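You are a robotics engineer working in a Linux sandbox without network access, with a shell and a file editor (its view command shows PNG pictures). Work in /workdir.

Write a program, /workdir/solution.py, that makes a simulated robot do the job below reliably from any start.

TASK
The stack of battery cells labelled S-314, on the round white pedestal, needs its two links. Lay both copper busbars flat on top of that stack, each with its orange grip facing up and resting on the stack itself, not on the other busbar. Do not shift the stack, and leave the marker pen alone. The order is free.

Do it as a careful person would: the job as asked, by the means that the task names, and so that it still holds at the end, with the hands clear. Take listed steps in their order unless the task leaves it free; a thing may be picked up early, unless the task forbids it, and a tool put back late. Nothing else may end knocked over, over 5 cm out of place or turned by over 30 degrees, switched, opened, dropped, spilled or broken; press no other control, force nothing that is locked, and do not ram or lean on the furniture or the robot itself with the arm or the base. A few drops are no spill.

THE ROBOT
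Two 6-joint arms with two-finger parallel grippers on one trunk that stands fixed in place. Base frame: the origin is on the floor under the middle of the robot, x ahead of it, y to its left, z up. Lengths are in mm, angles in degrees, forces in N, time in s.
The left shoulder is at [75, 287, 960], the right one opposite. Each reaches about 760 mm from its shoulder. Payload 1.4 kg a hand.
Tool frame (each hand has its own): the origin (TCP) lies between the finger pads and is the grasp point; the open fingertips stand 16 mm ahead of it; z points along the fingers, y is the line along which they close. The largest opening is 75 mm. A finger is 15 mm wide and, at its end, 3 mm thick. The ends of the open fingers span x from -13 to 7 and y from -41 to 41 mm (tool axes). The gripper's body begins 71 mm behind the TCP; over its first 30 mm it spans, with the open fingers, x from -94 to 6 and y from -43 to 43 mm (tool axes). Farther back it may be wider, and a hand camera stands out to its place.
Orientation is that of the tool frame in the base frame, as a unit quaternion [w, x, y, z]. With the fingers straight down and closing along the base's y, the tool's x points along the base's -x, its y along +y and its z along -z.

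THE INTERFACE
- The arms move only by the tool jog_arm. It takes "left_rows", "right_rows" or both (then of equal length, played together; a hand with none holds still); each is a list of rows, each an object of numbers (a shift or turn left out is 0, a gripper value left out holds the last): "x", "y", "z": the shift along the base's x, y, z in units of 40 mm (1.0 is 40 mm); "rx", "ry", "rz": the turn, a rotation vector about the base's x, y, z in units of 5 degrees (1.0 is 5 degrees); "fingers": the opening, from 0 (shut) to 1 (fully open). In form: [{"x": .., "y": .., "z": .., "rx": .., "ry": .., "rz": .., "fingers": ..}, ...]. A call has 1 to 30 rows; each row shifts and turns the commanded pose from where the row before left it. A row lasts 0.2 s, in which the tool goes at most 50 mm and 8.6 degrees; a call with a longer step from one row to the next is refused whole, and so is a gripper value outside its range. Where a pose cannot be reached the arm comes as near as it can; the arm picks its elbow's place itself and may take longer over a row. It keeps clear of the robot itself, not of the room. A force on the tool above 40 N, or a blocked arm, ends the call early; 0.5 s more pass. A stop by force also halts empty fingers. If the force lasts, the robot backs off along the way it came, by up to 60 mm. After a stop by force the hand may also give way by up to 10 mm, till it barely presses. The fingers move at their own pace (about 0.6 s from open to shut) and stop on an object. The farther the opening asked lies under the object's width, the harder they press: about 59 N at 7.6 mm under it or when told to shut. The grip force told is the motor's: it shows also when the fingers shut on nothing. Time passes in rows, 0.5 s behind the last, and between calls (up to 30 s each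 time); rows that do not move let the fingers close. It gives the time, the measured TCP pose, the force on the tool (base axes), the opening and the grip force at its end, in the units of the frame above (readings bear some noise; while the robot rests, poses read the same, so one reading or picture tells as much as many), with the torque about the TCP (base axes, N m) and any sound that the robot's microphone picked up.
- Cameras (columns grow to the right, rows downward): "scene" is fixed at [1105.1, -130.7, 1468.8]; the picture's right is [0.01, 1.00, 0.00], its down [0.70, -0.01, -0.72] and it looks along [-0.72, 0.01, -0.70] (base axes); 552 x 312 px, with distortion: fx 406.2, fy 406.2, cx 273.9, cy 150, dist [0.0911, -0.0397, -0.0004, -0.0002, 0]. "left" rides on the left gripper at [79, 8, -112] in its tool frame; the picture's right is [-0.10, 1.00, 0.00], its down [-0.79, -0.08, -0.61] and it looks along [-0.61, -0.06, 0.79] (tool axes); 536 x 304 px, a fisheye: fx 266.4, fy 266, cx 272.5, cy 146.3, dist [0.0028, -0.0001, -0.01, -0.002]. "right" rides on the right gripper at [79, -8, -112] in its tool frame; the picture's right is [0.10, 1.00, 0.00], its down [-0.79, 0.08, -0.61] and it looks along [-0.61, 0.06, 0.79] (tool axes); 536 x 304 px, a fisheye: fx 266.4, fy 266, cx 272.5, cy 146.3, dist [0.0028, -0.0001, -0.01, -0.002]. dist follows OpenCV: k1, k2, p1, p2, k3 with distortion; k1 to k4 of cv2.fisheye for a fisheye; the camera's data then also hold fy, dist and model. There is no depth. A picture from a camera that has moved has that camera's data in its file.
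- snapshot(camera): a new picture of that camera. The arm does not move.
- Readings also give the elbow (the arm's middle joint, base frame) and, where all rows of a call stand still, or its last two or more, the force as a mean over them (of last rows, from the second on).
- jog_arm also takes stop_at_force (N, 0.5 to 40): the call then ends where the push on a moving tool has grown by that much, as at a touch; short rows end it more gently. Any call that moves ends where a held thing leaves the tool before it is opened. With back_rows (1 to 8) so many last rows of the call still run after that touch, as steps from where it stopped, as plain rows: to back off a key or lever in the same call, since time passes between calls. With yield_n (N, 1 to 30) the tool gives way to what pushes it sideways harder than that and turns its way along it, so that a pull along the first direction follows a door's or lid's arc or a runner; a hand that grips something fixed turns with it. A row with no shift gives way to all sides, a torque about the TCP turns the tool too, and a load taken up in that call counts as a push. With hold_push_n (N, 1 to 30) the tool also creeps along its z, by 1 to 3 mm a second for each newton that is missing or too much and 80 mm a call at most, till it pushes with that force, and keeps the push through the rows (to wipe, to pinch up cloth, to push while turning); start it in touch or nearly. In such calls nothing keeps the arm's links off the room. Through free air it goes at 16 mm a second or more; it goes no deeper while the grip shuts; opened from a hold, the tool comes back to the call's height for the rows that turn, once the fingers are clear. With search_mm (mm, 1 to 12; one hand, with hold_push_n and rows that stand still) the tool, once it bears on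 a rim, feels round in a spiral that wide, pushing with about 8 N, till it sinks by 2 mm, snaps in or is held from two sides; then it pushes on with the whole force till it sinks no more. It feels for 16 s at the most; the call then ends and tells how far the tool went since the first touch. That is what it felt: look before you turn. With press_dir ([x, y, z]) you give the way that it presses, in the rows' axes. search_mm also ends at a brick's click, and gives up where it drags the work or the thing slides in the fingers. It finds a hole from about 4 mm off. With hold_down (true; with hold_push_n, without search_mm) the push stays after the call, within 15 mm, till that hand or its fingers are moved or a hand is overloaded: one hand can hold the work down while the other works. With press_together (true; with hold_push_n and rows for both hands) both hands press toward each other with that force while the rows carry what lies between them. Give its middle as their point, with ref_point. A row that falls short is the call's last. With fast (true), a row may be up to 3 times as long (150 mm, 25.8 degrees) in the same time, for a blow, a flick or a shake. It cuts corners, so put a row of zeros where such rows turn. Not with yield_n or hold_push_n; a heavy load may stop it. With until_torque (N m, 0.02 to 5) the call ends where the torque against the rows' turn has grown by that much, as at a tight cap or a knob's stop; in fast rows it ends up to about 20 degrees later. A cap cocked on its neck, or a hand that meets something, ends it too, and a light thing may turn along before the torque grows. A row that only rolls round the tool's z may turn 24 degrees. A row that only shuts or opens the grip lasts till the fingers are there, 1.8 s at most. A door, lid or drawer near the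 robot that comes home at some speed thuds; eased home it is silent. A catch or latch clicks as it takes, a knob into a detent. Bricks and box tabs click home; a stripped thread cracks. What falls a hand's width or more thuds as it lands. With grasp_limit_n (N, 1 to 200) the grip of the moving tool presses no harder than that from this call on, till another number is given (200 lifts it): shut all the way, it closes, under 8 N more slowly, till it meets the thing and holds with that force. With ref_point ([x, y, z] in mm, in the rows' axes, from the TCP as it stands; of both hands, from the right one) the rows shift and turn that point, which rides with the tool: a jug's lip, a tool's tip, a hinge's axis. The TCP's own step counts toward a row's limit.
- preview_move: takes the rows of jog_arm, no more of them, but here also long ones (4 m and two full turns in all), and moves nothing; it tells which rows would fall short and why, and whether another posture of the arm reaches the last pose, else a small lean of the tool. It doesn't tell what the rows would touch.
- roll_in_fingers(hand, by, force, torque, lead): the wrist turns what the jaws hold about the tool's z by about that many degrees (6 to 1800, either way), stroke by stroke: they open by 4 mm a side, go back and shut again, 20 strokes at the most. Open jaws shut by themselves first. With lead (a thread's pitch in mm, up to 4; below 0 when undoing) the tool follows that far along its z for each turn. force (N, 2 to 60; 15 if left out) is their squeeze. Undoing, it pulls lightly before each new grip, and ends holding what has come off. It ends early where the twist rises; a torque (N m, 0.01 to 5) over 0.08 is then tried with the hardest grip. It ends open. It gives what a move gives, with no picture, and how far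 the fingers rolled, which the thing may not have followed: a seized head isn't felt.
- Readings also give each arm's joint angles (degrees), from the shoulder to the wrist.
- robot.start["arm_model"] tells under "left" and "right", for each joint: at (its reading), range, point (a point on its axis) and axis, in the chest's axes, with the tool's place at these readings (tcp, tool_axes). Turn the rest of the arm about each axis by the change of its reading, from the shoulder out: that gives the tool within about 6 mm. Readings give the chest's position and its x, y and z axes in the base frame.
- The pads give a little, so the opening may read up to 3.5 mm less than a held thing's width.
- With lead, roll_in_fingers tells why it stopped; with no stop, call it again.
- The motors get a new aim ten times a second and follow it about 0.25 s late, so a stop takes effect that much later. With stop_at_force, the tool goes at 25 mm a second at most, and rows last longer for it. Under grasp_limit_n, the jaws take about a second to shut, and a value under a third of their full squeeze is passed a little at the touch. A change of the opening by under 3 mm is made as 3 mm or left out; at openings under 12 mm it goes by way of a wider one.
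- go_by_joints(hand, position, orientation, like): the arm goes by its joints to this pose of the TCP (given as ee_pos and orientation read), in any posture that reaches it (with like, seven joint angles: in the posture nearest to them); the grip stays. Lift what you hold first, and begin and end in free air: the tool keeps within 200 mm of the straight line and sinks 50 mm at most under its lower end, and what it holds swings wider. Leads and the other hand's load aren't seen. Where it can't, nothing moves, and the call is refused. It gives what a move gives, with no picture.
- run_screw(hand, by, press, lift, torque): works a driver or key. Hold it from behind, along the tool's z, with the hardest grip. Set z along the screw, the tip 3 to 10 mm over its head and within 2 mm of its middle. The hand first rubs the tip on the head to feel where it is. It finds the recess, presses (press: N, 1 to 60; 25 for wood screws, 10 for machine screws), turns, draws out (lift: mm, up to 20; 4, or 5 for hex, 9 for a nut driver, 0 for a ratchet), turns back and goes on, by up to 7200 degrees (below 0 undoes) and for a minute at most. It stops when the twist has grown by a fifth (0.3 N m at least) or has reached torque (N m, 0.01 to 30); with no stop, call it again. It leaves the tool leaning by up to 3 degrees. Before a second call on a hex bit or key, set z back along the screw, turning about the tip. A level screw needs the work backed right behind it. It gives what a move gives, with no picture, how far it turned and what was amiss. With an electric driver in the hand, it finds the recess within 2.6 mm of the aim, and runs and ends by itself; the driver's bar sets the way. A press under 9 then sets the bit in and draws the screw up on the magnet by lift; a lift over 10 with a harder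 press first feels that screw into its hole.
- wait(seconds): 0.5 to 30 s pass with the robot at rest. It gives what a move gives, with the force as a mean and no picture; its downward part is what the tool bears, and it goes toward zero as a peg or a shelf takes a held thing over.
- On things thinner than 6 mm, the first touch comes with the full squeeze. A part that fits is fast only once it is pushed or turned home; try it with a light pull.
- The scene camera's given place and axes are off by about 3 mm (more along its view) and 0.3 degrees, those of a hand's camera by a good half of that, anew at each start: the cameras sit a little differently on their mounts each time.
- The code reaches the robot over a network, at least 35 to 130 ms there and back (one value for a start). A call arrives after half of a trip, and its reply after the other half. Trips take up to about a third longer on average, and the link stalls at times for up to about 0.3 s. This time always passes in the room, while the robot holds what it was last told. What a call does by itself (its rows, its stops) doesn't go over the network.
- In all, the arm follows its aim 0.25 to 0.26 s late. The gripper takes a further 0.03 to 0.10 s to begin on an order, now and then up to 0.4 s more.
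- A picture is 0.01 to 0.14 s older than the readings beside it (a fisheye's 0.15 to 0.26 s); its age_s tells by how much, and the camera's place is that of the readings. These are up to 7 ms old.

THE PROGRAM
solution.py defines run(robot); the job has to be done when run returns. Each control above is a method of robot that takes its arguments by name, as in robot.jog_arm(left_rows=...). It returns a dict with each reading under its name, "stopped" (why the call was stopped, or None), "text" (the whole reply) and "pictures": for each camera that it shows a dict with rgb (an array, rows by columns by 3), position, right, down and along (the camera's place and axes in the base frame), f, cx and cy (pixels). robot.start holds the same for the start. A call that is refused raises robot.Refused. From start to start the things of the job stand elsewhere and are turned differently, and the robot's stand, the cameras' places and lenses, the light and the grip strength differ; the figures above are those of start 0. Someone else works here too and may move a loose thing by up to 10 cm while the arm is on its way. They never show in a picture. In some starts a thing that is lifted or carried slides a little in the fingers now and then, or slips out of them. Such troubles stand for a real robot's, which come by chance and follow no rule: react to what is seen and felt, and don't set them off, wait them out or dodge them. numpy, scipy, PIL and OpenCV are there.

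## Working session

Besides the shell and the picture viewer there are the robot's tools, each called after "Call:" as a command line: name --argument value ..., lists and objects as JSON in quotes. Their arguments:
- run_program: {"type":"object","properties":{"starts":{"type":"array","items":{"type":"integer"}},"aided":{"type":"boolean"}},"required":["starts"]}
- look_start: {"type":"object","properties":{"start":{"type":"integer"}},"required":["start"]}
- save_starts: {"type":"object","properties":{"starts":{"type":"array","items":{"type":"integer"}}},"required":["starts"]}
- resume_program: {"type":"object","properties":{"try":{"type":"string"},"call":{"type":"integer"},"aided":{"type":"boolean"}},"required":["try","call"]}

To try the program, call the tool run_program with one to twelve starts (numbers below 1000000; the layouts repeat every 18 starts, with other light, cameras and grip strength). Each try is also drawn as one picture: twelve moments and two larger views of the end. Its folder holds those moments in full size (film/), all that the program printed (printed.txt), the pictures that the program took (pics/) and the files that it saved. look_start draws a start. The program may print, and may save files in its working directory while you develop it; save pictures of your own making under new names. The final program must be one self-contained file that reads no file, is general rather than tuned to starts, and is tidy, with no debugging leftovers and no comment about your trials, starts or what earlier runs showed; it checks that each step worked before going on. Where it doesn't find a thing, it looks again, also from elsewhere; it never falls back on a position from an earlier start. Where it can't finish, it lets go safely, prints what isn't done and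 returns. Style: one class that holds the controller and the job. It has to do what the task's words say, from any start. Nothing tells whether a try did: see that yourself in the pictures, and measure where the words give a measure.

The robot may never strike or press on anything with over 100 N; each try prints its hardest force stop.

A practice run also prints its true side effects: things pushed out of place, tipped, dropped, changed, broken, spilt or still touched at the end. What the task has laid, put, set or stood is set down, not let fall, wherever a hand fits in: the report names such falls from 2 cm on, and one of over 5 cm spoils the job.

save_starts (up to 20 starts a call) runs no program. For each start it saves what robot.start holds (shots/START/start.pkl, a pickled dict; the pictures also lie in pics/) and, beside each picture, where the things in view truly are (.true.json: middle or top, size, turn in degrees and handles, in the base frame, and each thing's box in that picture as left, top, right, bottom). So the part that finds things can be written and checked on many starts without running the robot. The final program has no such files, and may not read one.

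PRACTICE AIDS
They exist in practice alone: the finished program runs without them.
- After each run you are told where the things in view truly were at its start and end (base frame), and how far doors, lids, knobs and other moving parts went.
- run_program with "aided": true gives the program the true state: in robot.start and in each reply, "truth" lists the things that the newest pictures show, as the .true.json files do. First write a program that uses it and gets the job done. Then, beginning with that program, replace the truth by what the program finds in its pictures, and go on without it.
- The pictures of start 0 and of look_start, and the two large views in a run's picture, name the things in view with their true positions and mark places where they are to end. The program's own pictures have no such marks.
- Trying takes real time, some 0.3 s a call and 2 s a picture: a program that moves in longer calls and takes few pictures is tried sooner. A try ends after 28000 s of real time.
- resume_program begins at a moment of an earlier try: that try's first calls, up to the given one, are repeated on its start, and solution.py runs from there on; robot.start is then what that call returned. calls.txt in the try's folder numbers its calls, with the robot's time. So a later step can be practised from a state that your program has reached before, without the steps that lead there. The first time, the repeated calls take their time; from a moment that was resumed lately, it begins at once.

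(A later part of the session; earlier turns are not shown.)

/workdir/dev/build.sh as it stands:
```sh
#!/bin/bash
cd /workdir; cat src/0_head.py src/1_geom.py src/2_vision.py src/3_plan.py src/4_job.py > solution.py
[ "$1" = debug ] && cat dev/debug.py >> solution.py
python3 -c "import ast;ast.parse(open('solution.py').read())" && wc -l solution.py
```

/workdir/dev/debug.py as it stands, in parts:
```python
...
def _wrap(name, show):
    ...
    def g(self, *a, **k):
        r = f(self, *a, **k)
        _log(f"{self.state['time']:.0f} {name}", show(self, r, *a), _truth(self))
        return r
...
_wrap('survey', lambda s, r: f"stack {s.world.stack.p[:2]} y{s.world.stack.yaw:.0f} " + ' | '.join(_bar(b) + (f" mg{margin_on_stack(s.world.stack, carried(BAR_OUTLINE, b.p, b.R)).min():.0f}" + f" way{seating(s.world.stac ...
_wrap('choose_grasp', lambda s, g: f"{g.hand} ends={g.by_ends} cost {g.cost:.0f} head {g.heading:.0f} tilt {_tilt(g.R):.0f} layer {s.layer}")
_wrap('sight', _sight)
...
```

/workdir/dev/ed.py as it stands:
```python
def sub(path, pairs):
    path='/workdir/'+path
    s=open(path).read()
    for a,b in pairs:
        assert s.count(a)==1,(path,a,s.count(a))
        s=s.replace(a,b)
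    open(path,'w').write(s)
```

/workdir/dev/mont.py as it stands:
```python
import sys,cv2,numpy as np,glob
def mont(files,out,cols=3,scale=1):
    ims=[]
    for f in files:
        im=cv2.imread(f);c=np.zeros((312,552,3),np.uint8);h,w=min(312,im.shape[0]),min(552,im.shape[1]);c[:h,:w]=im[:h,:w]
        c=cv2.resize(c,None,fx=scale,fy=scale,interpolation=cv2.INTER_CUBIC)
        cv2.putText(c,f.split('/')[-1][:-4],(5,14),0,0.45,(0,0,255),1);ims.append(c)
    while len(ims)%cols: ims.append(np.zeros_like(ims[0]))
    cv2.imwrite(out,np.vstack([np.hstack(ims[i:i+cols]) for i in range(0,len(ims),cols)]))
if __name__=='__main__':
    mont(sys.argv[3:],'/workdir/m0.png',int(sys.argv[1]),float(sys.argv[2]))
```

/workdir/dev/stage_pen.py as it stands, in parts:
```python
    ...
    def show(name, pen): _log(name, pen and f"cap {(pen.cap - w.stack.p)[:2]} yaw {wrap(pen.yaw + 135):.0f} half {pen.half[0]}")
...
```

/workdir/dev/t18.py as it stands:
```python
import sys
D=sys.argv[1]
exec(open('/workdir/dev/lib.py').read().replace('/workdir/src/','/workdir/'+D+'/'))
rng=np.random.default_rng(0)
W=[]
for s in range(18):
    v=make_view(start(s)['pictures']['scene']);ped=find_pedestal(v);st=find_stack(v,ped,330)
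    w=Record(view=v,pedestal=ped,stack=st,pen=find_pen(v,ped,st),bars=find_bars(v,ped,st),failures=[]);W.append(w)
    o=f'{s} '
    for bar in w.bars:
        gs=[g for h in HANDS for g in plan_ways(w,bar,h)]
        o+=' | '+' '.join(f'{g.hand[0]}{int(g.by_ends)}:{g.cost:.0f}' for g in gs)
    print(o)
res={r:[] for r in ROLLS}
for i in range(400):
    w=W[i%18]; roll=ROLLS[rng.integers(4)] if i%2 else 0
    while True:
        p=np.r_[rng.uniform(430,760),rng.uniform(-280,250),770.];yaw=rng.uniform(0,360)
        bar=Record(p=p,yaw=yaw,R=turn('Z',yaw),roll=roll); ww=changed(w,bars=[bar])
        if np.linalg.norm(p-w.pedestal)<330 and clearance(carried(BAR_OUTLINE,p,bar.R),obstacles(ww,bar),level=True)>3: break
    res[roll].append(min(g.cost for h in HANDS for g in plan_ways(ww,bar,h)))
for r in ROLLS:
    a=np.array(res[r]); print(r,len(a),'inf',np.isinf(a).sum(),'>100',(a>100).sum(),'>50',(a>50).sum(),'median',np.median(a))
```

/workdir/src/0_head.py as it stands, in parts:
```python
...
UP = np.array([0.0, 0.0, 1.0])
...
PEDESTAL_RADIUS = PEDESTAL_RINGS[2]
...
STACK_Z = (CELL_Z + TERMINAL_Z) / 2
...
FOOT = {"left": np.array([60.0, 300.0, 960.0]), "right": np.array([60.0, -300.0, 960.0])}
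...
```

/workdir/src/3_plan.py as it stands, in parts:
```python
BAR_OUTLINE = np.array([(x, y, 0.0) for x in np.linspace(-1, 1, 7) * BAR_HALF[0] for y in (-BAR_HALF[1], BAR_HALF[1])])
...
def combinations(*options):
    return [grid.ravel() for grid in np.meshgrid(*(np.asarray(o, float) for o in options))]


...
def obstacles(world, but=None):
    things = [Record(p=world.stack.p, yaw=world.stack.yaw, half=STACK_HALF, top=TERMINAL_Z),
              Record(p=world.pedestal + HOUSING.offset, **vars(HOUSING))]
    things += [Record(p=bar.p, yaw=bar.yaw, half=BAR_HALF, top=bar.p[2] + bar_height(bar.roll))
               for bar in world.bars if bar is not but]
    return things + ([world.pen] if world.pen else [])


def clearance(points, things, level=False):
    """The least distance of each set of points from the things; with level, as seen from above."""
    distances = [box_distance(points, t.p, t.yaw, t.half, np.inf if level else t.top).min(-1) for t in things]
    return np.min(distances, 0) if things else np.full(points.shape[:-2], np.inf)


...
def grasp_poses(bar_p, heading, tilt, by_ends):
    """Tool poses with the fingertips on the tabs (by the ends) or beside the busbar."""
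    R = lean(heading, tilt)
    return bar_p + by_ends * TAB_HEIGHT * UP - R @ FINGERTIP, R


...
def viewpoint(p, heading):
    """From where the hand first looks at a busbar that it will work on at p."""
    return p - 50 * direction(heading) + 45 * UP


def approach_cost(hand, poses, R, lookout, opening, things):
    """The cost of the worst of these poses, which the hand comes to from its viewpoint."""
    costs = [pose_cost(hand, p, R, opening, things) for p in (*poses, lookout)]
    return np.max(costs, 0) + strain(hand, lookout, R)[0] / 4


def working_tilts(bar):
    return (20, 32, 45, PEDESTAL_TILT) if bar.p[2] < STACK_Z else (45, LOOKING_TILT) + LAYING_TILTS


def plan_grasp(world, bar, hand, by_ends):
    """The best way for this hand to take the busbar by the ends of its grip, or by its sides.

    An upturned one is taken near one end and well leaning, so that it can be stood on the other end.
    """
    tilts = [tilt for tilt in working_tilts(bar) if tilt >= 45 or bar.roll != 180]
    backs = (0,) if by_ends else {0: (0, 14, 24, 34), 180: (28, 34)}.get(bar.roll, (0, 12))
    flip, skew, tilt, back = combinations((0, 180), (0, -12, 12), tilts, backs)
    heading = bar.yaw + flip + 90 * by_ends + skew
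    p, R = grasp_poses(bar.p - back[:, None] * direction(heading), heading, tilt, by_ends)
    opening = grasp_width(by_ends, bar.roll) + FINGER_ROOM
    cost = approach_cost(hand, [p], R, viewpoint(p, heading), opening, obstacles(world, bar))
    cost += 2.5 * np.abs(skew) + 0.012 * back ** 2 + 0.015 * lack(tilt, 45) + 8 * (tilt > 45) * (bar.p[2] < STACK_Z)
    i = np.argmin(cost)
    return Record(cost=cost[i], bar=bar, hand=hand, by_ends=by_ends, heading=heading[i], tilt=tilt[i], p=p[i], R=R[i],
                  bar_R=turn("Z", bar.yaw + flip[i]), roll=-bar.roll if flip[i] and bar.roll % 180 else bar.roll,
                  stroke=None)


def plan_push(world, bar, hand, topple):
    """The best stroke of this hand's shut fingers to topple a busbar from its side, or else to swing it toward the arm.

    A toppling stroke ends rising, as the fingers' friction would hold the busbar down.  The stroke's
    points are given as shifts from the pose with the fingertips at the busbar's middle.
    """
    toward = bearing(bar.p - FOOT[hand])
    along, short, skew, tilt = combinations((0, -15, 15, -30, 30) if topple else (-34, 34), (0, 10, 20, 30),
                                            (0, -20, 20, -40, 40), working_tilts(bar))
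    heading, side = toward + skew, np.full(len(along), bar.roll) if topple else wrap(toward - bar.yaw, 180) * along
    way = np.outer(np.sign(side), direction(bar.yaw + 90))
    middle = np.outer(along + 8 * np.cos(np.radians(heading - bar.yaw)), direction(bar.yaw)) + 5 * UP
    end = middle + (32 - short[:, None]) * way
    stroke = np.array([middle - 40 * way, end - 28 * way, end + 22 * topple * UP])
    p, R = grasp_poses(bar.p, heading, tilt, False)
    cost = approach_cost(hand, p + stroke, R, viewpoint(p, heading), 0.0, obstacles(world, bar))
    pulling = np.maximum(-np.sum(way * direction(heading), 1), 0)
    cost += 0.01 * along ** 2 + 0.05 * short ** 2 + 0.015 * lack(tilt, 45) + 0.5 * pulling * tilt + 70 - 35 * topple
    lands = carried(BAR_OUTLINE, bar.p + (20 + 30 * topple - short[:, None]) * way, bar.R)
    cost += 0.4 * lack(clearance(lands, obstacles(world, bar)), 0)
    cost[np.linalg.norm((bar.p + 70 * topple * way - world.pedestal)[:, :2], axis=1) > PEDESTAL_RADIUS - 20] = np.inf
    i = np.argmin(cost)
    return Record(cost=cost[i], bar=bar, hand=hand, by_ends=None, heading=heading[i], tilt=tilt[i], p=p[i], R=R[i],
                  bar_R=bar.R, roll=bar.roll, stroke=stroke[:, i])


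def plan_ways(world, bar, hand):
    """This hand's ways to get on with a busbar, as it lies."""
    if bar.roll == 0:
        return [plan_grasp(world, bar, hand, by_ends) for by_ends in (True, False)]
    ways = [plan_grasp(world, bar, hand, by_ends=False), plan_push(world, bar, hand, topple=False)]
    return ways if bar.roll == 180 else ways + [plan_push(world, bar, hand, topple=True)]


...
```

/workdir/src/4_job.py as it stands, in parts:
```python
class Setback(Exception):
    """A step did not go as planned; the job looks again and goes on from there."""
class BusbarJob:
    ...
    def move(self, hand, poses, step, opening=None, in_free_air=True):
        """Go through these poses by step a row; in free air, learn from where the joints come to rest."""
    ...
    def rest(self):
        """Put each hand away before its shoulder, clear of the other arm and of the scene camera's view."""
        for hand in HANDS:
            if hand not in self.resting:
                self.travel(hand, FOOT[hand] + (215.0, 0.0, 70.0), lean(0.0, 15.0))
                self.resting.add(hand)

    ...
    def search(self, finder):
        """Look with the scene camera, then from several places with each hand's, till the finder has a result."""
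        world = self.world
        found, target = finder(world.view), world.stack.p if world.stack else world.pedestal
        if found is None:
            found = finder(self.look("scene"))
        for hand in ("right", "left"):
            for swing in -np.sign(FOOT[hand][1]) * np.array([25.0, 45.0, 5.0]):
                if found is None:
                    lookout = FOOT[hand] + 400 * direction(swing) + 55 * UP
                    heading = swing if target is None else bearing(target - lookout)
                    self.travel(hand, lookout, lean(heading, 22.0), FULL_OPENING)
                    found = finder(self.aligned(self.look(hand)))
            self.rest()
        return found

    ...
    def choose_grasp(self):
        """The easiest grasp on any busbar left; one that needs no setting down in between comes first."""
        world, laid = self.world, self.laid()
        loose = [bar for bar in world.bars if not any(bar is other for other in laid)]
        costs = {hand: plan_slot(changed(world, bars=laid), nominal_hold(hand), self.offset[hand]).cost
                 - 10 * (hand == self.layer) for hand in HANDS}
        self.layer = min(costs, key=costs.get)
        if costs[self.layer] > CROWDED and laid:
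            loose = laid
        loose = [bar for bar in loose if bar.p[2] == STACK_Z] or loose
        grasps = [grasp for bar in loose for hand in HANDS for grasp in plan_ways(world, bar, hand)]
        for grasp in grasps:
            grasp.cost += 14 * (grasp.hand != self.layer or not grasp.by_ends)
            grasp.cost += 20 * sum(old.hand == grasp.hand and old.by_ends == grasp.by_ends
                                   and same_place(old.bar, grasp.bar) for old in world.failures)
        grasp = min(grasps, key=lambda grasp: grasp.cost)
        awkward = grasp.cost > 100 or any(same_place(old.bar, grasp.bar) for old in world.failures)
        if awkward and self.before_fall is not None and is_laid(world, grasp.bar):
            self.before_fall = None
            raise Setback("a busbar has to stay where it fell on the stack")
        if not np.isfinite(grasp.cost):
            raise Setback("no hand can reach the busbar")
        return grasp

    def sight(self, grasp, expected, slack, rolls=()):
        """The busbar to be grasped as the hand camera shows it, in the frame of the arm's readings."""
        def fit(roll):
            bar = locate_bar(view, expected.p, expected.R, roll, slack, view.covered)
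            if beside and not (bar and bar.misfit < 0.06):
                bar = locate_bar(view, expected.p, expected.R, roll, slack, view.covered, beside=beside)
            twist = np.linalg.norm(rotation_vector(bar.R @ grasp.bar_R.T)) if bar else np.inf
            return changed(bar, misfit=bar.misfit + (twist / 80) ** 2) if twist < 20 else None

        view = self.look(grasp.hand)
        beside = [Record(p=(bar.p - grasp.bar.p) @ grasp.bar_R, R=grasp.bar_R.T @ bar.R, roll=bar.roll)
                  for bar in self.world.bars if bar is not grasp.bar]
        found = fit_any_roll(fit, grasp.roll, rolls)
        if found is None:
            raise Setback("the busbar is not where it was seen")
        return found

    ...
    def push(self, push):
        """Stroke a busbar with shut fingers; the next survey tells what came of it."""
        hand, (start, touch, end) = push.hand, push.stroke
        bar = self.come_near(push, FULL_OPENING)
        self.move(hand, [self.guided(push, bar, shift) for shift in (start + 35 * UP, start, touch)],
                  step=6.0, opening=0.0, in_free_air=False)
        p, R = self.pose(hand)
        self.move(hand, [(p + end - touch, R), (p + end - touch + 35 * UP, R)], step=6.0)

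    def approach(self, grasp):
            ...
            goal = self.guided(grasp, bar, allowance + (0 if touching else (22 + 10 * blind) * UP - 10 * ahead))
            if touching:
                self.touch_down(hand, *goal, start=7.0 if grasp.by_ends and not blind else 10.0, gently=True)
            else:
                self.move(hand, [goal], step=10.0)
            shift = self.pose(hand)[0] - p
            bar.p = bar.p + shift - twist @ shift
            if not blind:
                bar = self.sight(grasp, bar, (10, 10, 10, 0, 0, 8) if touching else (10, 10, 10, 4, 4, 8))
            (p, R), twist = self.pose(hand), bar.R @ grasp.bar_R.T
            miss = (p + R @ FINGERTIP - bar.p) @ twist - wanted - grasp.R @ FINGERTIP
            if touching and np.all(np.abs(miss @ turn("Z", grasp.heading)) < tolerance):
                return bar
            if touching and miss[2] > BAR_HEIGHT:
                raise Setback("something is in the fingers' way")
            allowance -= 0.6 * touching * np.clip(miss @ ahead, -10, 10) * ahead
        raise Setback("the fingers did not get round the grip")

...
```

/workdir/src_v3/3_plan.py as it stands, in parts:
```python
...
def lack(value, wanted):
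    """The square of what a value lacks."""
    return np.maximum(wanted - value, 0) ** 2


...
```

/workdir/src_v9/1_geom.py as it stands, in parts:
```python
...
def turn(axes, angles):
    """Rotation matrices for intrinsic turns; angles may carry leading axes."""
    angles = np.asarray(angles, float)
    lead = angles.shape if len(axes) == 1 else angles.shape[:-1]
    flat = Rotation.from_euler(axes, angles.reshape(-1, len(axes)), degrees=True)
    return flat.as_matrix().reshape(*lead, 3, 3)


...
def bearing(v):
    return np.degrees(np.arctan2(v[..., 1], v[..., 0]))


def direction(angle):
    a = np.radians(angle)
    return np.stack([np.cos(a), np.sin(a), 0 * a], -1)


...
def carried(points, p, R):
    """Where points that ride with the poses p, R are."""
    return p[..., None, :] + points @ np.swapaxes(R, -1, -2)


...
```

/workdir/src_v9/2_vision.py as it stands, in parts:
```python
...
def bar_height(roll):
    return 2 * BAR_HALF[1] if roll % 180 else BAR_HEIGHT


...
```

```bash
cd /workdir; sed -n 215,425p src/2_vision.py
```

```text
def find_pen(view, pedestal, stack):
    """A box round the marker pen: from its blue cap to where its blue end shows or may be hidden.

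    If that can be either way, the box spans both and is flat: the hands shun it, but it bars no grasp.
    """
    hidden = grow(stack_mask(view, stack), 7 if view.fisheye else 3) | view.covered
    blue = cv2.GaussianBlur(view.blue, (0, 0), 0.7) * ~hidden
    count, labels = cv2.connectedComponents((blue > 0.4).astype(np.uint8))
    blobs = [on_plane(view, np.argwhere(labels == i)[:, ::-1], PEDESTAL_Z + PEN_HEIGHT / 2) for i in range(1, count)]
    blobs = [b for b in blobs if np.linalg.norm(b.mean(0) - pedestal) < PEDESTAL_RADIUS - 25
             and len(b) * (np.linalg.norm(b.mean(0) - view.position) / view.K[0, 0]) ** 2 > PEN_CAP_AREA / 2]
    if not blobs:
        return None
    blob = max(blobs, key=len)
    cap = blob.mean(0)
    along, aside = bearing(np.linalg.svd(blob - cap, full_matrices=False)[2][0]), np.arange(-20, 21, 2)
    yaws = along + np.array([aside, aside + 180])
    ends = (cap + np.arange(90, 121, 2.0)[:, None, None] * direction(yaws.ravel()))
    values, in_view = sample(view, np.where(hidden, 0.2, blue), ends)
    score = np.where(in_view, values, 0.2).max(0).reshape(2, -1) - 0.002 * np.abs(aside)
    if np.ptp(score.max(1)) < 0.06:
        return Record(cap=cap, p=cap, yaw=along, half=(115.0, 20.0), top=PEDESTAL_Z + 1, sure=False)
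    yaw, top = yaws.flat[score.argmax()], PEDESTAL_Z + PEN_HEIGHT
    return Record(cap=cap, p=cap + 45 * direction(yaw), yaw=yaw, half=(70.0, 11.0), top=top, sure=True)


PLATE_SHAPE = box(*BAR_HALF, 0, TAB_HEIGHT)
GRIP_SHAPE = np.vstack([box(*GRIP_HALF - (0, 1.2), 0, BAR_HEIGHT - 1.5),
                        box(*GRIP_HALF - (1.2, 0), 0, BAR_HEIGHT - 1.5),
                        box(*GRIP_HALF - 2.5, 0, BAR_HEIGHT)])


def bar_height(roll):
    return 2 * BAR_HALF[1] if roll % 180 else BAR_HEIGHT


def bar_shapes(roll):
    """The corners of the plate and of the grip, for a busbar that lies rolled by this angle."""
    return [(shape - BAR_HEIGHT / 2 * UP) @ turn("X", roll).T + bar_height(roll) / 2 * UP
            for shape in (PLATE_SHAPE, GRIP_SHAPE)]


def bar_mask(view, bar):
    return np.any([outline_mask(view, bar.p + shape @ bar.R.T) for shape in bar_shapes(bar.roll)], 0)


def fit_bar(view, p, R, roll, slack, hidden, others=(), beside=()):
    """Fit a busbar's outline to the orange pixels, starting from the pose p, R.

    slack tells how far each of three shifts and three turns (base axes) may
    be expected to go; zero holds it.  Pixels in hidden count only if orange,
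    those of the other busbars not at all.  The busbars in beside are given in
    this one's frame and move with it; they excuse the orange that they cover.
    """
    slack = np.asarray(slack, float)
    free = slack > 0
    size = view.K[0, 0] / np.linalg.norm(p - view.position)
    plate_shape, grip_shape = bar_shapes(roll)
    region = outline_mask(view, p + box(66, 34, -14, bar_height(roll) + 14) @ R.T)
    for other in others:
        region &= ~grow(bar_mask(view, other), int(np.ceil(2 * size)))
    core = view.orange[region & (view.orange > 0.6)]
    if len(core) < 60 * size ** 2:
        return None
    strength = np.percentile(core, 70)
    ahead = (p - view.position) / np.linalg.norm(p - view.position)
    side = np.cross(ahead, view.axes[1])
    side /= np.linalg.norm(side)
    facing = np.array([side, np.cross(ahead, side), ahead])
    grip_shows = abs(ahead @ R[:, 0]) < 0.8         # seen from an end, the tab mirrors the grip's colour

    neighbours = [carried(box(*BAR_HALF + 2, -2, bar_height(bar.roll) + 2), bar.p, bar.R) for bar in beside]
    neighbours = [shape for shape in neighbours if np.all((carried(shape, p, R) - view.position) @ ahead > 40)]

    def flatten(vectors):
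        c = vectors @ facing.T
        return (c[:, :2] / c[:, 2:] * view.K[0, 0]).astype(np.float32)

    def pose(x):
        full = np.zeros(6)
        full[free] = x
        return p + full[:3], from_rotation_vector(full[3:]) @ R

    def cover(corners, soft):
        hull = cv2.convexHull(flatten(corners - view.position))[:, 0]
        edge = np.roll(hull, -1, 0) - hull
        normal = edge[:, ::-1] * np.float32([1, -1]) / (np.linalg.norm(edge, axis=1, keepdims=True) + 1e-9)
        return 0.5 - 0.5 * np.tanh((normal @ spots.T - (normal * hull).sum(1)[:, None]).max(0) / soft)

    def differences(x, soft):
        at, axes = pose(x)
        grip = cover(at + grip_shape @ axes.T, soft)
        whole = np.maximum(grip, cover(at + plate_shape @ axes.T, soft))
        weight = counts * np.prod([1 - is_bar * cover(at + shape @ axes.T, soft) for shape in neighbours], 0)
        return np.r_[(whole - is_bar) * weight, (grip - is_grip) * weight * grip_shows]

    x = np.zeros(free.sum())
    for soft in (max(4 * size, 2.0), max(1.5 * size, 1.2), 0.8):
        stride = max(1, int(soft / 1.5), int(size / 1.2))
        rows, cols = (stride * i for i in np.nonzero(region[::stride, ::stride]))
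        spots = flatten(rays(view, np.c_[cols, rows]))
        value = view.orange[rows, cols] / strength
        is_bar, is_grip = np.clip((value - 0.08) / 0.2, 0, 1), np.clip((value - 0.5) / 0.3, 0, 1)
        counts = 1.0 - (hidden[rows, cols] & (is_bar < 0.5))
        prior = 2.0 * np.sqrt(size) / stride / slack[free]
        x, cost = minimise(lambda x: np.r_[differences(x, soft), prior * x], x, np.full(len(x), 0.2), 10)
    at, axes = pose(x)
    corners = at + np.vstack([plate_shape, grip_shape]) @ axes.T
    area = cv2.contourArea(cv2.convexHull(flatten(corners - view.position)))
    seen = (cover(corners, soft) * counts).sum() * stride ** 2 / max(area, 1.0)
    return Record(p=at, R=axes, roll=roll, yaw=float(bearing(axes[:, 0])), seen=seen,
                  misfit=cost / max(is_bar.sum() + is_grip.sum(), 1.0))


def fit_any_roll(fit, likely, rolls):
    """The fit for the likely roll, unless that for another one is clearly better."""
    best = fit(likely)
    if best is None or best.misfit > 0.12:
        for bar in map(fit, (roll for roll in rolls if roll != likely)):
            if bar and (best is None or bar.misfit < best.misfit * (0.6 if best.roll == likely else 1)):
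                best = bar
    return best


def margin_on_stack(stack, points):
    """How far inside the edge of the stack's top these points lie."""
    return -box_distance(points, stack.p, stack.yaw, STACK_HALF, np.inf)


def locate_bar(view, p, R, roll, slack, hidden, others=(), beside=()):
    """Fit a busbar that is expected near the pose p, R, also from the orange patches next to it."""
    middle = p + R[:, 2] * bar_height(roll) / 2
    distance = np.linalg.norm(middle - view.position)
    orange = view.orange > 0.8
    for other in others:
        orange &= ~grow(bar_mask(view, other), 1)
    _, _, stats, centres = cv2.connectedComponentsWithStats(orange.astype(np.uint8))
    centres = centres[1:][stats[1:, cv2.CC_STAT_AREA] > 150 * (view.K[0, 0] / distance) ** 2]
    shifts = []
    if len(centres):
        seen_at = view.position + distance * rays(view, centres) if slack[2] else on_plane(view, centres, middle[2])
        shifts = sorted((s for s in seen_at - middle if np.linalg.norm(s) < 2.5 * slack[0]), key=np.linalg.norm)[:2]
    best = None
    for shift in shifts + [np.zeros(3)]:
        bar = fit_bar(view, p + shift, R, roll, slack, hidden, others, beside)
        if bar and np.linalg.norm(bar.p - p) < 2.5 * slack[0] and bar.misfit < (best.misfit if best else 0.5):
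            best = bar
        if best and best.misfit < 0.15:
            break
    return best


def find_bars(view, pedestal, stack, last_seen=()):
    """The busbars on the stack and on the pedestal: orange pixels vote for a pose, which is then fitted.

    Two grips side by side also vote for poses across both, so a poor result is tried anew: within each
    range of turns, and beginning with each busbar as last seen.  From afar, a busbar on its back looks
    like one that lies grip up.
    """
    probes = np.array([(x, y, 7, 1.0) for x in (-18, -6, 6, 18) for y in (-9, 0, 9)]
                      + [(x, y, 2, 1.0) for x in (-40, -30, 30, 40) for y in (-7, 7)]
                      + [(x, y, 7, -0.5) for x in (-36, -12, 12, 36) for y in (-22, 22)])
    top = outline_mask(view, stack.p + box(*STACK_HALF - 4, 0, 0) @ turn("Z", stack.yaw).T)
    hidden = {STACK_Z: view.covered, PEDESTAL_Z: stack_mask(view, stack) | view.covered}
    orange = np.clip(cv2.GaussianBlur(view.orange, (0, 0), 0.6) / 0.7, 0, 1.3) * ~view.covered

    def vote(image, z, yaws):
        pixels = np.argwhere(image > 0.9)[:, ::-1]
        spots = on_plane(view, pixels, z + 7) if len(pixels) else np.zeros((0, 3))
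        spots[:, 2] = z
        spots = spots[np.linalg.norm((spots - pedestal)[:, :2], axis=1) < PEDESTAL_RADIUS]
        spots, best = spots[::len(spots) // 500 + 1], None
        for R in turn("Z", yaws) if len(spots) else ():
            score = sample(view, image, spots[:, None] + probes[:, :3] @ R.T)[0] @ probes[:, 3]
            if score.max() > (best.score if best else 6):
                best = Record(score=score.max(), p=spots[score.argmax()], R=R, roll=0)
        return best

    def fit(bar, others):
        slack, unseen = (30, 30, 0, 0, 0, 60), hidden[bar.p[2]]
        return fit_any_roll(lambda roll: fit_bar(view, bar.p, bar.R, roll, slack, unseen, others), 0, ROLLS[:3])

    def explain(first_yaws, assumed=None):
        bars, unexplained = [], orange.copy()
        if assumed:
            bars.append(Record(p=assumed.p, R=assumed.R, roll=assumed.roll, misfit=1.0))
            unexplained[grow(bar_mask(view, assumed), 1)] = 0
        for z in (STACK_Z,) * 2 + (PEDESTAL_Z,) * 4:
            part = top if z == STACK_Z else ~top
            seed = len(bars) < 2 and vote(unexplained * part, z, every_yaw if bars else first_yaws)
            if seed:
                bar = fit(seed, bars) or seed
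                unexplained[grow(bar_mask(view, bar), 2)] = 0
                if bar is not seed and np.linalg.norm((bar.p - pedestal)[:2]) < PEDESTAL_RADIUS:
                    bars.append(bar)
        for i in (0, 1, 0) if len(bars) == 2 else ():
            bars[i] = fit(bars[i], [bars[1 - i]]) or bars[i]
        return bars

    every_yaw = np.arange(0, 180, 15.0)
    bars = explain(every_yaw)
    if any(bar.misfit > 0.2 for bar in bars):
        others = [explain(yaws) for yaws in np.split(every_yaw, 4)] + [explain(every_yaw, bar) for bar in last_seen]
        bars = max([bars, *others], key=lambda bars: sum(lack(bar.misfit, 0.5) for bar in bars))
    return [bar for bar in bars if bar.misfit < 0.5]
```

```bash
cd /workdir; d=runs/055_start5094/pics; python3 dev/mont.py 2 1.4 $d/113_right.png $d/121_right.png $d/152_right.png $d/166_right.png; ls -la m0.png
```

```text
-rw-r--r-- 1 agent agent 1578254 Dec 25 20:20 m0.png
```

View /workdir/m0.png

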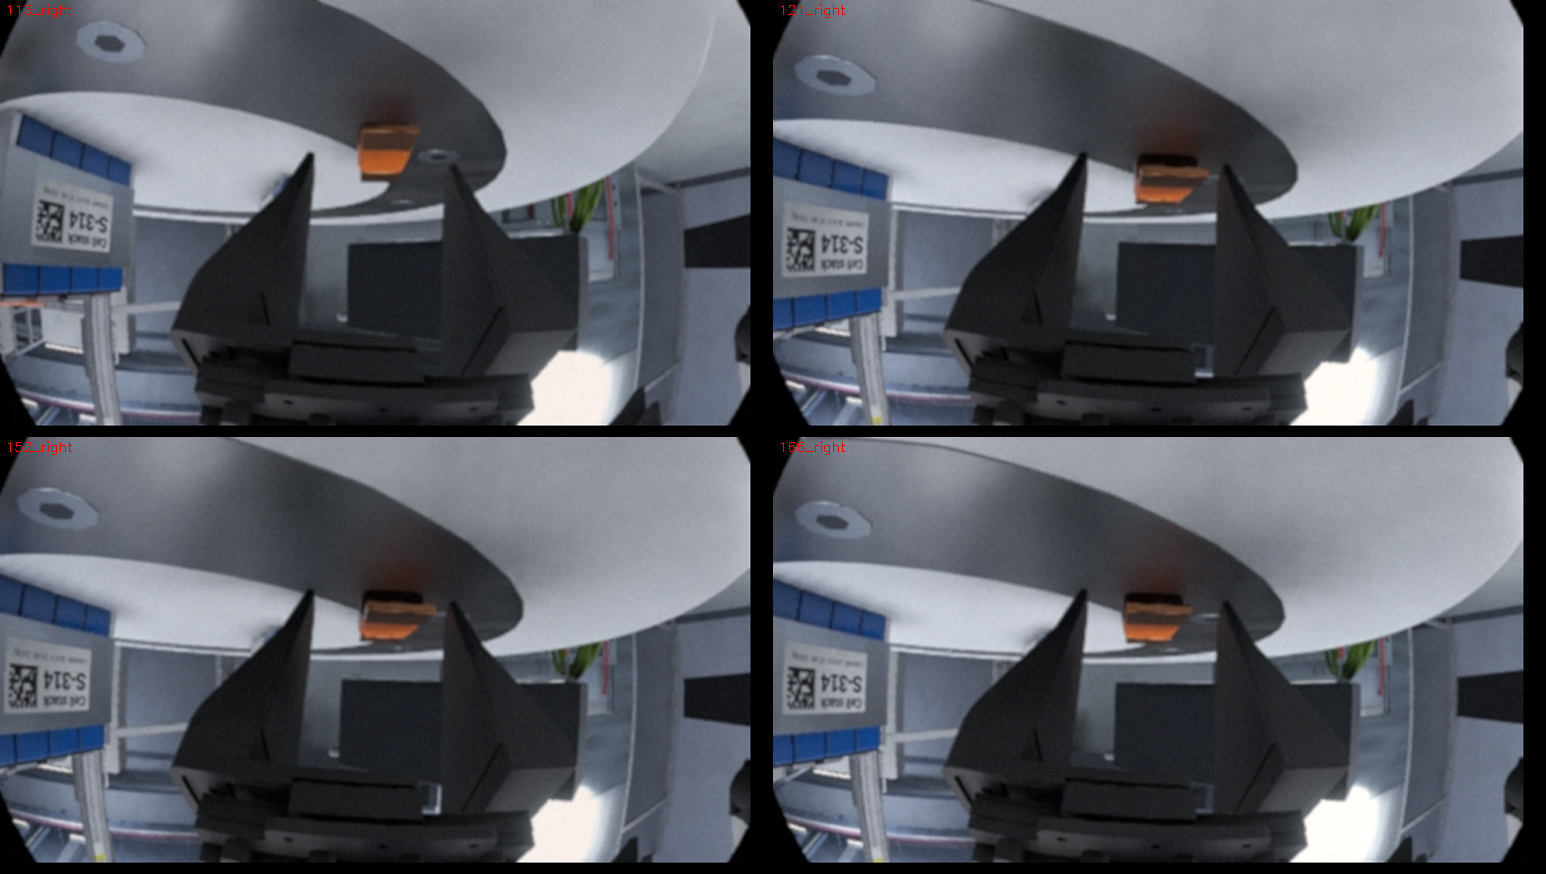

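```bash
cd /workdir; cat > /tmp/e1.py <<'E'
exec(open('dev/ed.py').read())
sub('src/4_job.py',[
('''    def sight(self, grasp, expected, slack, rolls=()):
        """The busbar to be grasped as the hand camera shows it, in the frame of the arm's readings."""
''','''    def sight(self, grasp, expected, slack, rolls=(), needed=True):
        """The busbar to be grasped as the hand camera shows it, in the frame of the arm's readings."""
'''),
('''        if found is None:
            raise Setback("the busbar is not where it was seen")
        return found
''','''        if found is None and needed:
            raise Setback("the busbar is not where it was seen")
        return found or expected
'''),
('''                bar = self.sight(grasp, bar, (10, 10, 10, 0, 0, 8) if touching else (10, 10, 10, 4, 4, 8))
''','''                slack = (10, 10, 10, 0, 0, 8) if touching else (10, 10, 10, 4, 4, 8)
                bar = self.sight(grasp, bar, slack, needed=not touching)
'''),
])
sub('dev/debug.py',[("show(self, r, *a), _truth","show(self, r, *a), _truth")])
E
python3 /tmp/e1.py; cat dev/stage_side.py dev/stage_flip.py; grep -vE "aligned|measure_held|correct|sight|touch_down|check_hold" runs/052_start5009/log.txt | cut -c1-230 | tail -32
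```

```text
def run(robot):
    global locate_bar, OVERTURN
    job = BusbarJob(robot); job.survey(); w = job.world
    rng = np.random.default_rng(int(w.stack.p[0] * 100))
    real, keep = locate_bar, OVERTURN
    for n in range(2):
        try:
            job.survey(); job.choose_grasp()
            gs = [plan_grasp(w, b, h, True) for b in w.bars for h in HANDS if b.roll == 0]
            g = min(gs, key=lambda g: g.cost)
            if g.cost > 100: break
            job.take(g)
            locate_bar = lambda v, p, R, roll, *a, **k: real(v, p, R, 0, *a, **k)
            job.hold.roll, OVERTURN = 180, 88.0
            w.failures = [Record(bar=Record(p=np.r_[w.pedestal[:2] + rng.uniform(-250, 100, 2), 770], yaw=rng.uniform(0, 180))) for _ in range(300)]
            job.set_aside()
        except Setback as e:
            _log('staging', e); job.recover(True)
        locate_bar, OVERTURN, w.failures = real, keep, []
        job.before_fall = None
    job.rest()
    _log('STAGED', _truth(job))
    job.work()

def run(robot):
    global locate_bar
    job = BusbarJob(robot); job.survey(); w = job.world
    job.choose_grasp()
    gs = []
    for b in w.bars:
        b.roll = 180
        gs += [plan_grasp(w, b, h, False) for h in HANDS]
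        b.roll = 0
    job.take(min(gs, key=lambda g: g.cost))
    real = locate_bar
    locate_bar = lambda v, p, R, roll, *a: real(v, p, R, 0, *a)
    job.hold.roll = 180
    job.set_aside()
    locate_bar = real
    job.rest()
    _log('STAGED', _truth(job))
    job.work()
1084 push [-19.1 -51.4   5.   -6.6 -45.1   5.   18.5 -32.6   5. ] [770 -65 868 y125 t0] [681 -53 782 y111 t90]
1101 survey stack [790.3 -53. ] y-135 [775.4 -69.5 863.5] y127 r0 m0.06 s1.07 mg13 way[  3.3 -22.3 -28. ] laid=True | [686.8 -65.9 770. ] y116 r-90 m0.08 s0.94 [770 -65 868 y125 t0] [681 -53 782 y111 t90]
1101 choose_grasp right ends=None cost 350 head 0 tilt 49 layer right [770 -65 868 y125 t0] [681 -53 782 y111 t90]
1116 push [-19.2 -51.3   5.   -6.7 -45.1   5.   18.4 -32.7   5. ] [770 -65 868 y125 t0] [681 -53 782 y111 t90]
1133 survey stack [790.3 -53.1] y-135 [775.4 -69.4 863.5] y127 r0 m0.07 s1.07 mg13 way[  3.4 -22.4 -28.1] laid=True | [682.4 -62.7 770. ] y117 r-90 m0.09 s0.94 [770 -65 868 y125 t0] [681 -53 782 y111 t90]
1133 choose_grasp right ends=None cost 303 head 1 tilt 49 layer right [770 -65 868 y125 t0] [681 -53 782 y111 t90]
1149 push [-18.8 -51.5   5.   -6.3 -45.2   5.   18.7 -32.6   5. ] [770 -65 868 y125 t0] [681 -53 782 y111 t90]
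1165 survey stack [790.3 -53.1] y-135 [775.3 -69.4 863.5] y127 r0 m0.07 s1.07 mg13 way[  3.2 -22.3 -27.9] laid=True | [686.5 -66.6 770. ] y116 r-90 m0.08 s0.95 [770 -65 868 y125 t0] [681 -53 782 y111 t90]
1165 choose_grasp right ends=None cost 385 head 0 tilt 49 layer right [770 -65 868 y125 t0] [681 -53 782 y111 t90]
1181 push [-19.6 -51.2   5.   -7.  -45.    5.   18.2 -32.8   5. ] [770 -65 868 y125 t0] [681 -53 782 y111 t90]
1198 survey stack [790.3 -53. ] y-135 [775.3 -69.4 863.5] y127 r0 m0.07 s1.07 mg13 way[  3.  -22.2 -27.7] laid=True | [686.8 -63.1 770. ] y117 r-90 m0.08 s0.94 [770 -65 868 y125 t0] [681 -53 782 y111 t90]
1198 choose_grasp right ends=None cost 383 head 1 tilt 49 layer right [770 -65 868 y125 t0] [681 -53 782 y111 t90]
1213 push [-18.9 -51.5   5.   -6.4 -45.2   5.   18.6 -32.6   5. ] [770 -65 868 y125 t0] [681 -53 782 y111 t90]
1230 survey stack [790.3 -53. ] y-135 [775.3 -69.4 863.5] y127 r0 m0.07 s1.07 mg13 way[  3.  -22.3 -27.7] laid=True | [682.7 -62.2 770. ] y116 r-90 m0.09 s0.94 [770 -65 868 y125 t0] [681 -53 782 y111 t90]
1230 choose_grasp right ends=None cost 364 head 1 tilt 49 layer right [770 -65 868 y125 t0] [681 -53 782 y111 t90]
1246 push [-19.3 -51.3   5.   -6.8 -45.1   5.   18.3 -32.7   5. ] [770 -65 868 y125 t0] [681 -54 782 y114 t90]
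1262 survey stack [790.3 -53. ] y-135 [775.4 -69.4 863.5] y127 r0 m0.07 s1.07 mg13 way[  3.3 -22.3 -28. ] laid=True | [681.9 -63.1 770. ] y120 r-90 m0.09 s0.94 [770 -65 868 y125 t0] [681 -54 782 y114 t90]
1262 choose_grasp right ends=None cost 431 head 1 tilt 49 layer right [770 -65 868 y125 t0] [681 -54 782 y114 t90]
1278 push [-15.7 -52.8   5.   -3.6 -45.8   5.   20.7 -31.8   5. ] [770 -65 868 y125 t0] [681 -54 782 y114 t90]
1295 survey stack [790.3 -53. ] y-135 [775.3 -69.4 863.5] y127 r0 m0.07 s1.07 mg13 way[  3.2 -22.3 -28. ] laid=True | [682.7 -63.2 770. ] y120 r-90 m0.09 s0.93 [770 -65 868 y125 t0] [681 -54 782 y114 t90]
1295 choose_grasp right ends=None cost 477 head 1 tilt 49 layer right [770 -65 868 y125 t0] [681 -54 782 y114 t90]
1311 push [-15.4 -53.    5.   -3.3 -45.9   5.   20.9 -31.7   5. ] [770 -65 868 y125 t0] [681 -54 782 y114 t90]
1328 survey stack [790.3 -53. ] y-135 [775.3 -69.4 863.5] y127 r0 m0.07 s1.07 mg13 way[  3.1 -22.3 -27.8] laid=True | [686.1 -66.8 770. ] y120 r-90 m0.08 s0.94 [770 -65 868 y125 t0] [681 -54 782 y114 t90]
1328 choose_grasp right ends=None cost 577 head 0 tilt 49 layer right [770 -65 868 y125 t0] [681 -54 782 y114 t90]
1343 push [-15.7 -52.9   5.   -3.5 -45.9   5.   20.7 -31.9   5. ] [770 -65 868 y125 t0] [681 -54 782 y114 t90]
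1359 survey stack [790.3 -53. ] y-135 [775.3 -69.4 863.5] y127 r0 m0.07 s1.07 mg13 way[  3.  -22.3 -27.7] laid=True | [686.7 -66.7 770. ] y120 r-90 m0.08 s0.95 [770 -65 868 y125 t0] [681 -54 782 y114 t90]
1359 choose_grasp right ends=None cost 602 head 0 tilt 49 layer right [770 -65 868 y125 t0] [681 -54 782 y114 t90]
1375 push [-15.5 -52.9   5.   -3.4 -45.9   5.   20.8 -31.8   5. ] [770 -65 868 y125 t0] [681 -54 782 y114 t90]
1391 survey stack [790.3 -53.1] y-135 [775.4 -69.3 863.5] y127 r0 m0.07 s1.07 mg13 way[  3.2 -22.4 -27.9] laid=True | [686.2 -67.2 770. ] y121 r-90 m0.08 s0.94 [770 -65 868 y125 t0] [681 -54 782 y114 t90]
1391 choose_grasp right ends=None cost 619 head 0 tilt 49 layer right [770 -65 868 y125 t0] [681 -54 782 y114 t90]
1407 push [-15.  -53.1   5.   -3.  -46.    5.   21.1 -31.7   5. ] [770 -65 868 y125 t0] [681 -54 782 y114 t90]
Not done: 1 of the two busbars not seen lying on the stack (it took too many tries).
```

```bash
cd /workdir; cat > /tmp/e1.py <<'E'
exec(open('dev/ed.py').read())
sub('src/3_plan.py',[
('''                  bar_R=turn("Z", bar.yaw + flip[i]), roll=-bar.roll if flip[i] and bar.roll % 180 else bar.roll,
                  stroke=None)
''','''                  bar_R=turn("Z", bar.yaw + flip[i]), roll=-bar.roll if flip[i] and bar.roll % 180 else bar.roll,
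                  kind="ends" if by_ends else "sides", stroke=None)


def best_stroke(world, bar, hand, kind, heading, tilt, stroke, lands, cost):
    """The best of these strokes of the shut fingers, which take the busbar to about where it lands.

    A stroke's points are given as shifts from the pose with the fingertips under the busbar's middle.
    """
    (p, R), things = grasp_poses(bar.p, heading, tilt, False), obstacles(world, bar)
    cost = cost + approach_cost(hand, p + stroke, R, viewpoint(p, heading), 0.0, things) + 0.015 * lack(tilt, 45)
    cost += 0.4 * lack(clearance(carried(BAR_OUTLINE, lands, bar.R), things), 0)
    cost[np.linalg.norm((lands - world.pedestal)[:, :2], axis=1) > PEDESTAL_RADIUS - 30] = np.inf
    i = np.argmin(cost)
    return Record(cost=cost[i], bar=bar, hand=hand, by_ends=False, heading=heading[i], tilt=tilt[i], p=p[i], R=R[i],
                  bar_R=bar.R, roll=bar.roll, kind=kind, stroke=stroke[:, i])
'''),
('''    """The best stroke of this hand's shut fingers to topple a busbar from its side, or else to swing it toward the arm.

    A toppling stroke ends rising, as the fingers' friction would hold the busbar down.  The stroke's
    points are given as shifts from the pose with the fingertips at the busbar's middle.
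    """
''','''    """A stroke that topples a busbar from its side, or else swings it to point toward the arm.

    A toppling stroke ends rising, as the fingers' friction would hold the busbar down.
    """
'''),
('''    p, R = grasp_poses(bar.p, heading, tilt, False)
    cost = approach_cost(hand, p + stroke, R, viewpoint(p, heading), 0.0, obstacles(world, bar))
    pulling = np.maximum(-np.sum(way * direction(heading), 1), 0)
    cost += 0.01 * along ** 2 + 0.05 * short ** 2 + 0.015 * lack(tilt, 45) + 0.5 * pulling * tilt + 70 - 35 * topple
    lands = carried(BAR_OUTLINE, bar.p + (20 + 30 * topple - short[:, None]) * way, bar.R)
    cost += 0.4 * lack(clearance(lands, obstacles(world, bar)), 0)
    cost[np.linalg.norm((bar.p + 70 * topple * way - world.pedestal)[:, :2], axis=1) > PEDESTAL_RADIUS - 20] = np.inf
    i = np.argmin(cost)
    return Record(cost=cost[i], bar=bar, hand=hand, by_ends=None, heading=heading[i], tilt=tilt[i], p=p[i], R=R[i],
                  bar_R=bar.R, roll=bar.roll, stroke=stroke[:, i])
''','''    pulling = np.maximum(-np.sum(way * direction(heading), 1), 0)
    cost = 70 - 35 * topple + 0.01 * along ** 2 + 0.05 * short ** 2 + 0.5 * pulling * tilt
    lands = bar.p + (20 + 30 * topple - short[:, None]) * way
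    return best_stroke(world, bar, hand, "topple" if topple else "swing", heading, tilt, stroke, lands, cost)


def plan_drag(world, bar, hand):
    """A stroke that presses on a busbar's top and draws it toward the arm, out of a tight or far place."""
    along, swerve, skew, tilt = combinations((0, -14, 14), (0, -35, 35, -70, 70), (0, -20, 20), working_tilts(bar))
    heading = bearing(bar.p - FOOT[hand]) + skew
    top, way = np.outer(along, direction(bar.yaw)) + bar_height(bar.roll) * UP, -55 * direction(heading + swerve)
    stroke = np.array([top + 10 * UP, top - 3 * UP, top - 11 * UP, top - 11 * UP + way])
    room = clearance(carried(BAR_OUTLINE, bar.p + way, bar.R), obstacles(world, bar))
    cost = 80 + 0.02 * along ** 2 + 0.002 * swerve ** 2 + 0.01 * lack(room, 45)
    return best_stroke(world, bar, hand, "drag", heading, tilt, stroke, bar.p + way, cost)
'''),
('''    if bar.roll == 0:
        return [plan_grasp(world, bar, hand, by_ends) for by_ends in (True, False)]
    ways = [plan_grasp(world, bar, hand, by_ends=False), plan_push(world, bar, hand, topple=False)]
    return ways if bar.roll == 180 else ways + [plan_push(world, bar, hand, topple=True)]
''','''    ways = [plan_grasp(world, bar, hand, by_ends=False)]
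    ways.append(plan_push(world, bar, hand, topple=False) if bar.roll else plan_grasp(world, bar, hand, by_ends=True))
    if bar.roll % 180:
        ways.append(plan_push(world, bar, hand, topple=True))
    if bar.p[2] < STACK_Z:
        ways.append(plan_drag(world, bar, hand))
    return ways
'''),
])
sub('src/4_job.py',[
('old.by_ends == grasp.by_ends','old.kind == grasp.kind'),
('''        hand, (start, touch, end) = push.hand, push.stroke
''','''        hand, (start, touch, *rest) = push.hand, push.stroke
'''),
('''        self.move(hand, [(p + end - touch, R), (p + end - touch + 35 * UP, R)], step=6.0)
''','''        self.move(hand, [(p + shift - touch, R) for shift in (*rest, rest[-1] + 40 * UP)], step=6.0)
'''),
])
sub('dev/debug.py',[('ends={g.by_ends}','ends={g.by_ends} {g.kind}')])
E
python3 /tmp/e1.py; python3 dev/t18.py src | tail -8; dev/build.sh debug; sed -n '258,290p' runs/052_start5009/calls.txt | tr '\n' ';'; grep -E "survey|choose|Setb" runs/052_start5009/log.txt | awk '$1>440 && $1<560' | cut -c1-250
```

```text
14  | l0:17 l1:8 l0:80 r0:inf r1:3 r0:80 | l0:inf l1:9 l0:81 r0:4 r1:41 r0:80
15  | l0:11 l1:4 l0:85 r0:8 r1:5 r0:81 | l0:28 l1:3 l0:83 r0:10 r1:5 r0:80
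16  | l0:0 l1:40 l0:80 r0:83 r1:22 r0:80 | l0:1 l1:40 l0:80 r0:8 r1:6 r0:80
17  | l0:0 l1:inf l0:81 r0:inf r1:72 r0:87 | l0:3 l1:14 l0:90 r0:9 r1:5 r0:82
0 236 inf 10 >100 11 >50 26 median 1.9850344009005991
90 44 inf 6 >100 8 >50 14 median 5.875382411606278
-90 61 inf 6 >100 9 >50 16 median 8.995165105033484
180 59 inf 2 >100 3 >50 18 median 19.480514087553242
1500 solution.py
258 441.0 s snapshot;259 441.6 s snapshot;260 445.4 s jog_arm;261 445.5 s snapshot;262 449.9 s jog_arm;263 456.5 s jog_arm;264 456.7 s snapshot;265 456.9 s snapshot;266 465.7 s jog_arm;267 465.8 s snapshot;268 466.5 s snapshot;269 470.2 s jog_arm;270 470.4 s snapshot;271 475.1 s jog_arm;272 481.7 s jog_arm;273 481.9 s snapshot;274 482.1 s snapshot;275 488.3 s jog_arm;276 491.3 s jog_arm;277 497.9 s jog_arm;278 499.0 s jog_arm;279 499.1 s snapshot;280 499.6 s snapshot;281 503.3 s jog_arm;282 503.4 s snapshot;283 507.7 s jog_arm;284 514.3 s jog_arm;285 514.5 s snapshot;286 514.7 s snapshot;287 520.0 s jog_arm;288 523.3 s jog_arm;289 529.9 s jog_arm;290 530.7 s jog_arm;441 survey stack [790.3 -53. ] y-135 [775.4 -69.4 863.5] y127 r0 m0.06 s1.07 mg13 way[  3.3 -22.4 -28.1] laid=True | [687.7 -77.9 770. ] y134 r0 m0.17 s0.91 [770 -65 868 y125 t0] [677 -70 777 y129 t180]
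450 survey stack [790.3 -53. ] y-135 [775.4 -69.5 863.5] y127 r0 m0.07 s1.07 mg13 way[  3.4 -22.3 -28.1] laid=True | [687.8 -78.  770. ] y135 r0 m0.17 s0.91 [770 -65 868 y125 t0] [677 -70 777 y129 t180]
450 choose_grasp right ends=True cost 82 head 405 tilt 49 layer right [770 -65 868 y125 t0] [677 -70 777 y129 t180]
475 survey stack [790.3 -53. ] y-135 [775.3 -69.4 863.5] y127 r0 m0.07 s1.07 mg13 way[  3.2 -22.3 -27.9] laid=True | [687.8 -78.  770. ] y-45 r180 m0.17 s0.91 [770 -65 868 y125 t0] [677 -70 777 y129 t180]
475 choose_grasp right ends=None cost 233 head 19 tilt 49 layer right [770 -65 868 y125 t0] [677 -70 777 y129 t180]
508 survey stack [790.3 -53. ] y-135 [775.3 -69.4 863.5] y127 r0 m0.07 s1.07 mg13 way[  3.2 -22.3 -27.9] laid=True | [683.3 -70.1 770. ] y136 r-90 m0.07 s0.96 [770 -65 868 y125 t0] [681 -61 782 y131 t90]
508 choose_grasp right ends=None cost 276 head 20 tilt 49 layer right [770 -65 868 y125 t0] [681 -61 782 y131 t90]
540 survey stack [790.3 -53. ] y-135 [775.3 -69.4 863.5] y127 r0 m0.07 s1.07 mg13 way[  3.2 -22.3 -27.9] laid=True | [687.9 -67.4 770. ] y119 r-90 m0.08 s0.95 [770 -65 868 y125 t0] [682 -58 782 y114 t90]
540 choose_grasp right ends=None cost 198 head 0 tilt 49 layer right [770 -65 868 y125 t0] [682 -58 782 y114 t90]
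```

Call:
resume_program --try "052_start5009" --call 264 --aided true

```text
start 5009: the program ran to its end; ended at 690 s after 123 calls; force stops 0; side effects: none; picture: runs/056_start5009/film.png
truly, at the start (base frame, mm): copper busbar middle [670.0, 50.0, 777.0], turned 23.0 degrees; cell stack middle [786.0, -48.0, 818.0], turned -134.0 degrees; copper busbar middle [508.0, 44.0, 777.0], turned -121.0 degrees
truly, at the end (base frame, mm): copper busbar middle [770.0, -65.0, 868.0], turned 125.0 degrees; cell stack middle [786.0, -48.0, 818.0], turned -134.0 degrees; copper busbar middle [741.0, -84.0, 873.0], turned 128.0 degrees
Setback: the busbar lies another way up than it seemed from afar.
Setback: the busbar lies another way up than it seemed from afar.
Setback: stopped in row 5 (left hand): the held thing left the tool; the commanded pose is
Setback: the busbar lies another way up than it seemed from afar.
Both busbars lie on the stack.
```

Call:
resume_program --try "052_start5009" --call 285 --aided true

```text
start 5009: the program ran to its end; ended at 666 s after 91 calls; force stops 0; side effects: none; picture: runs/057_start5009/film.png
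truly, at the start (base frame, mm): copper busbar middle [670.0, 50.0, 777.0], turned 23.0 degrees; cell stack middle [786.0, -48.0, 818.0], turned -134.0 degrees; copper busbar middle [508.0, 44.0, 777.0], turned -121.0 degrees
truly, at the end (base frame, mm): copper busbar middle [770.0, -65.0, 868.0], turned 125.0 degrees; cell stack middle [786.0, -48.0, 818.0], turned -134.0 degrees; copper busbar middle [739.0, -87.0, 873.0], turned -50.0 degrees
Both busbars lie on the stack.
```

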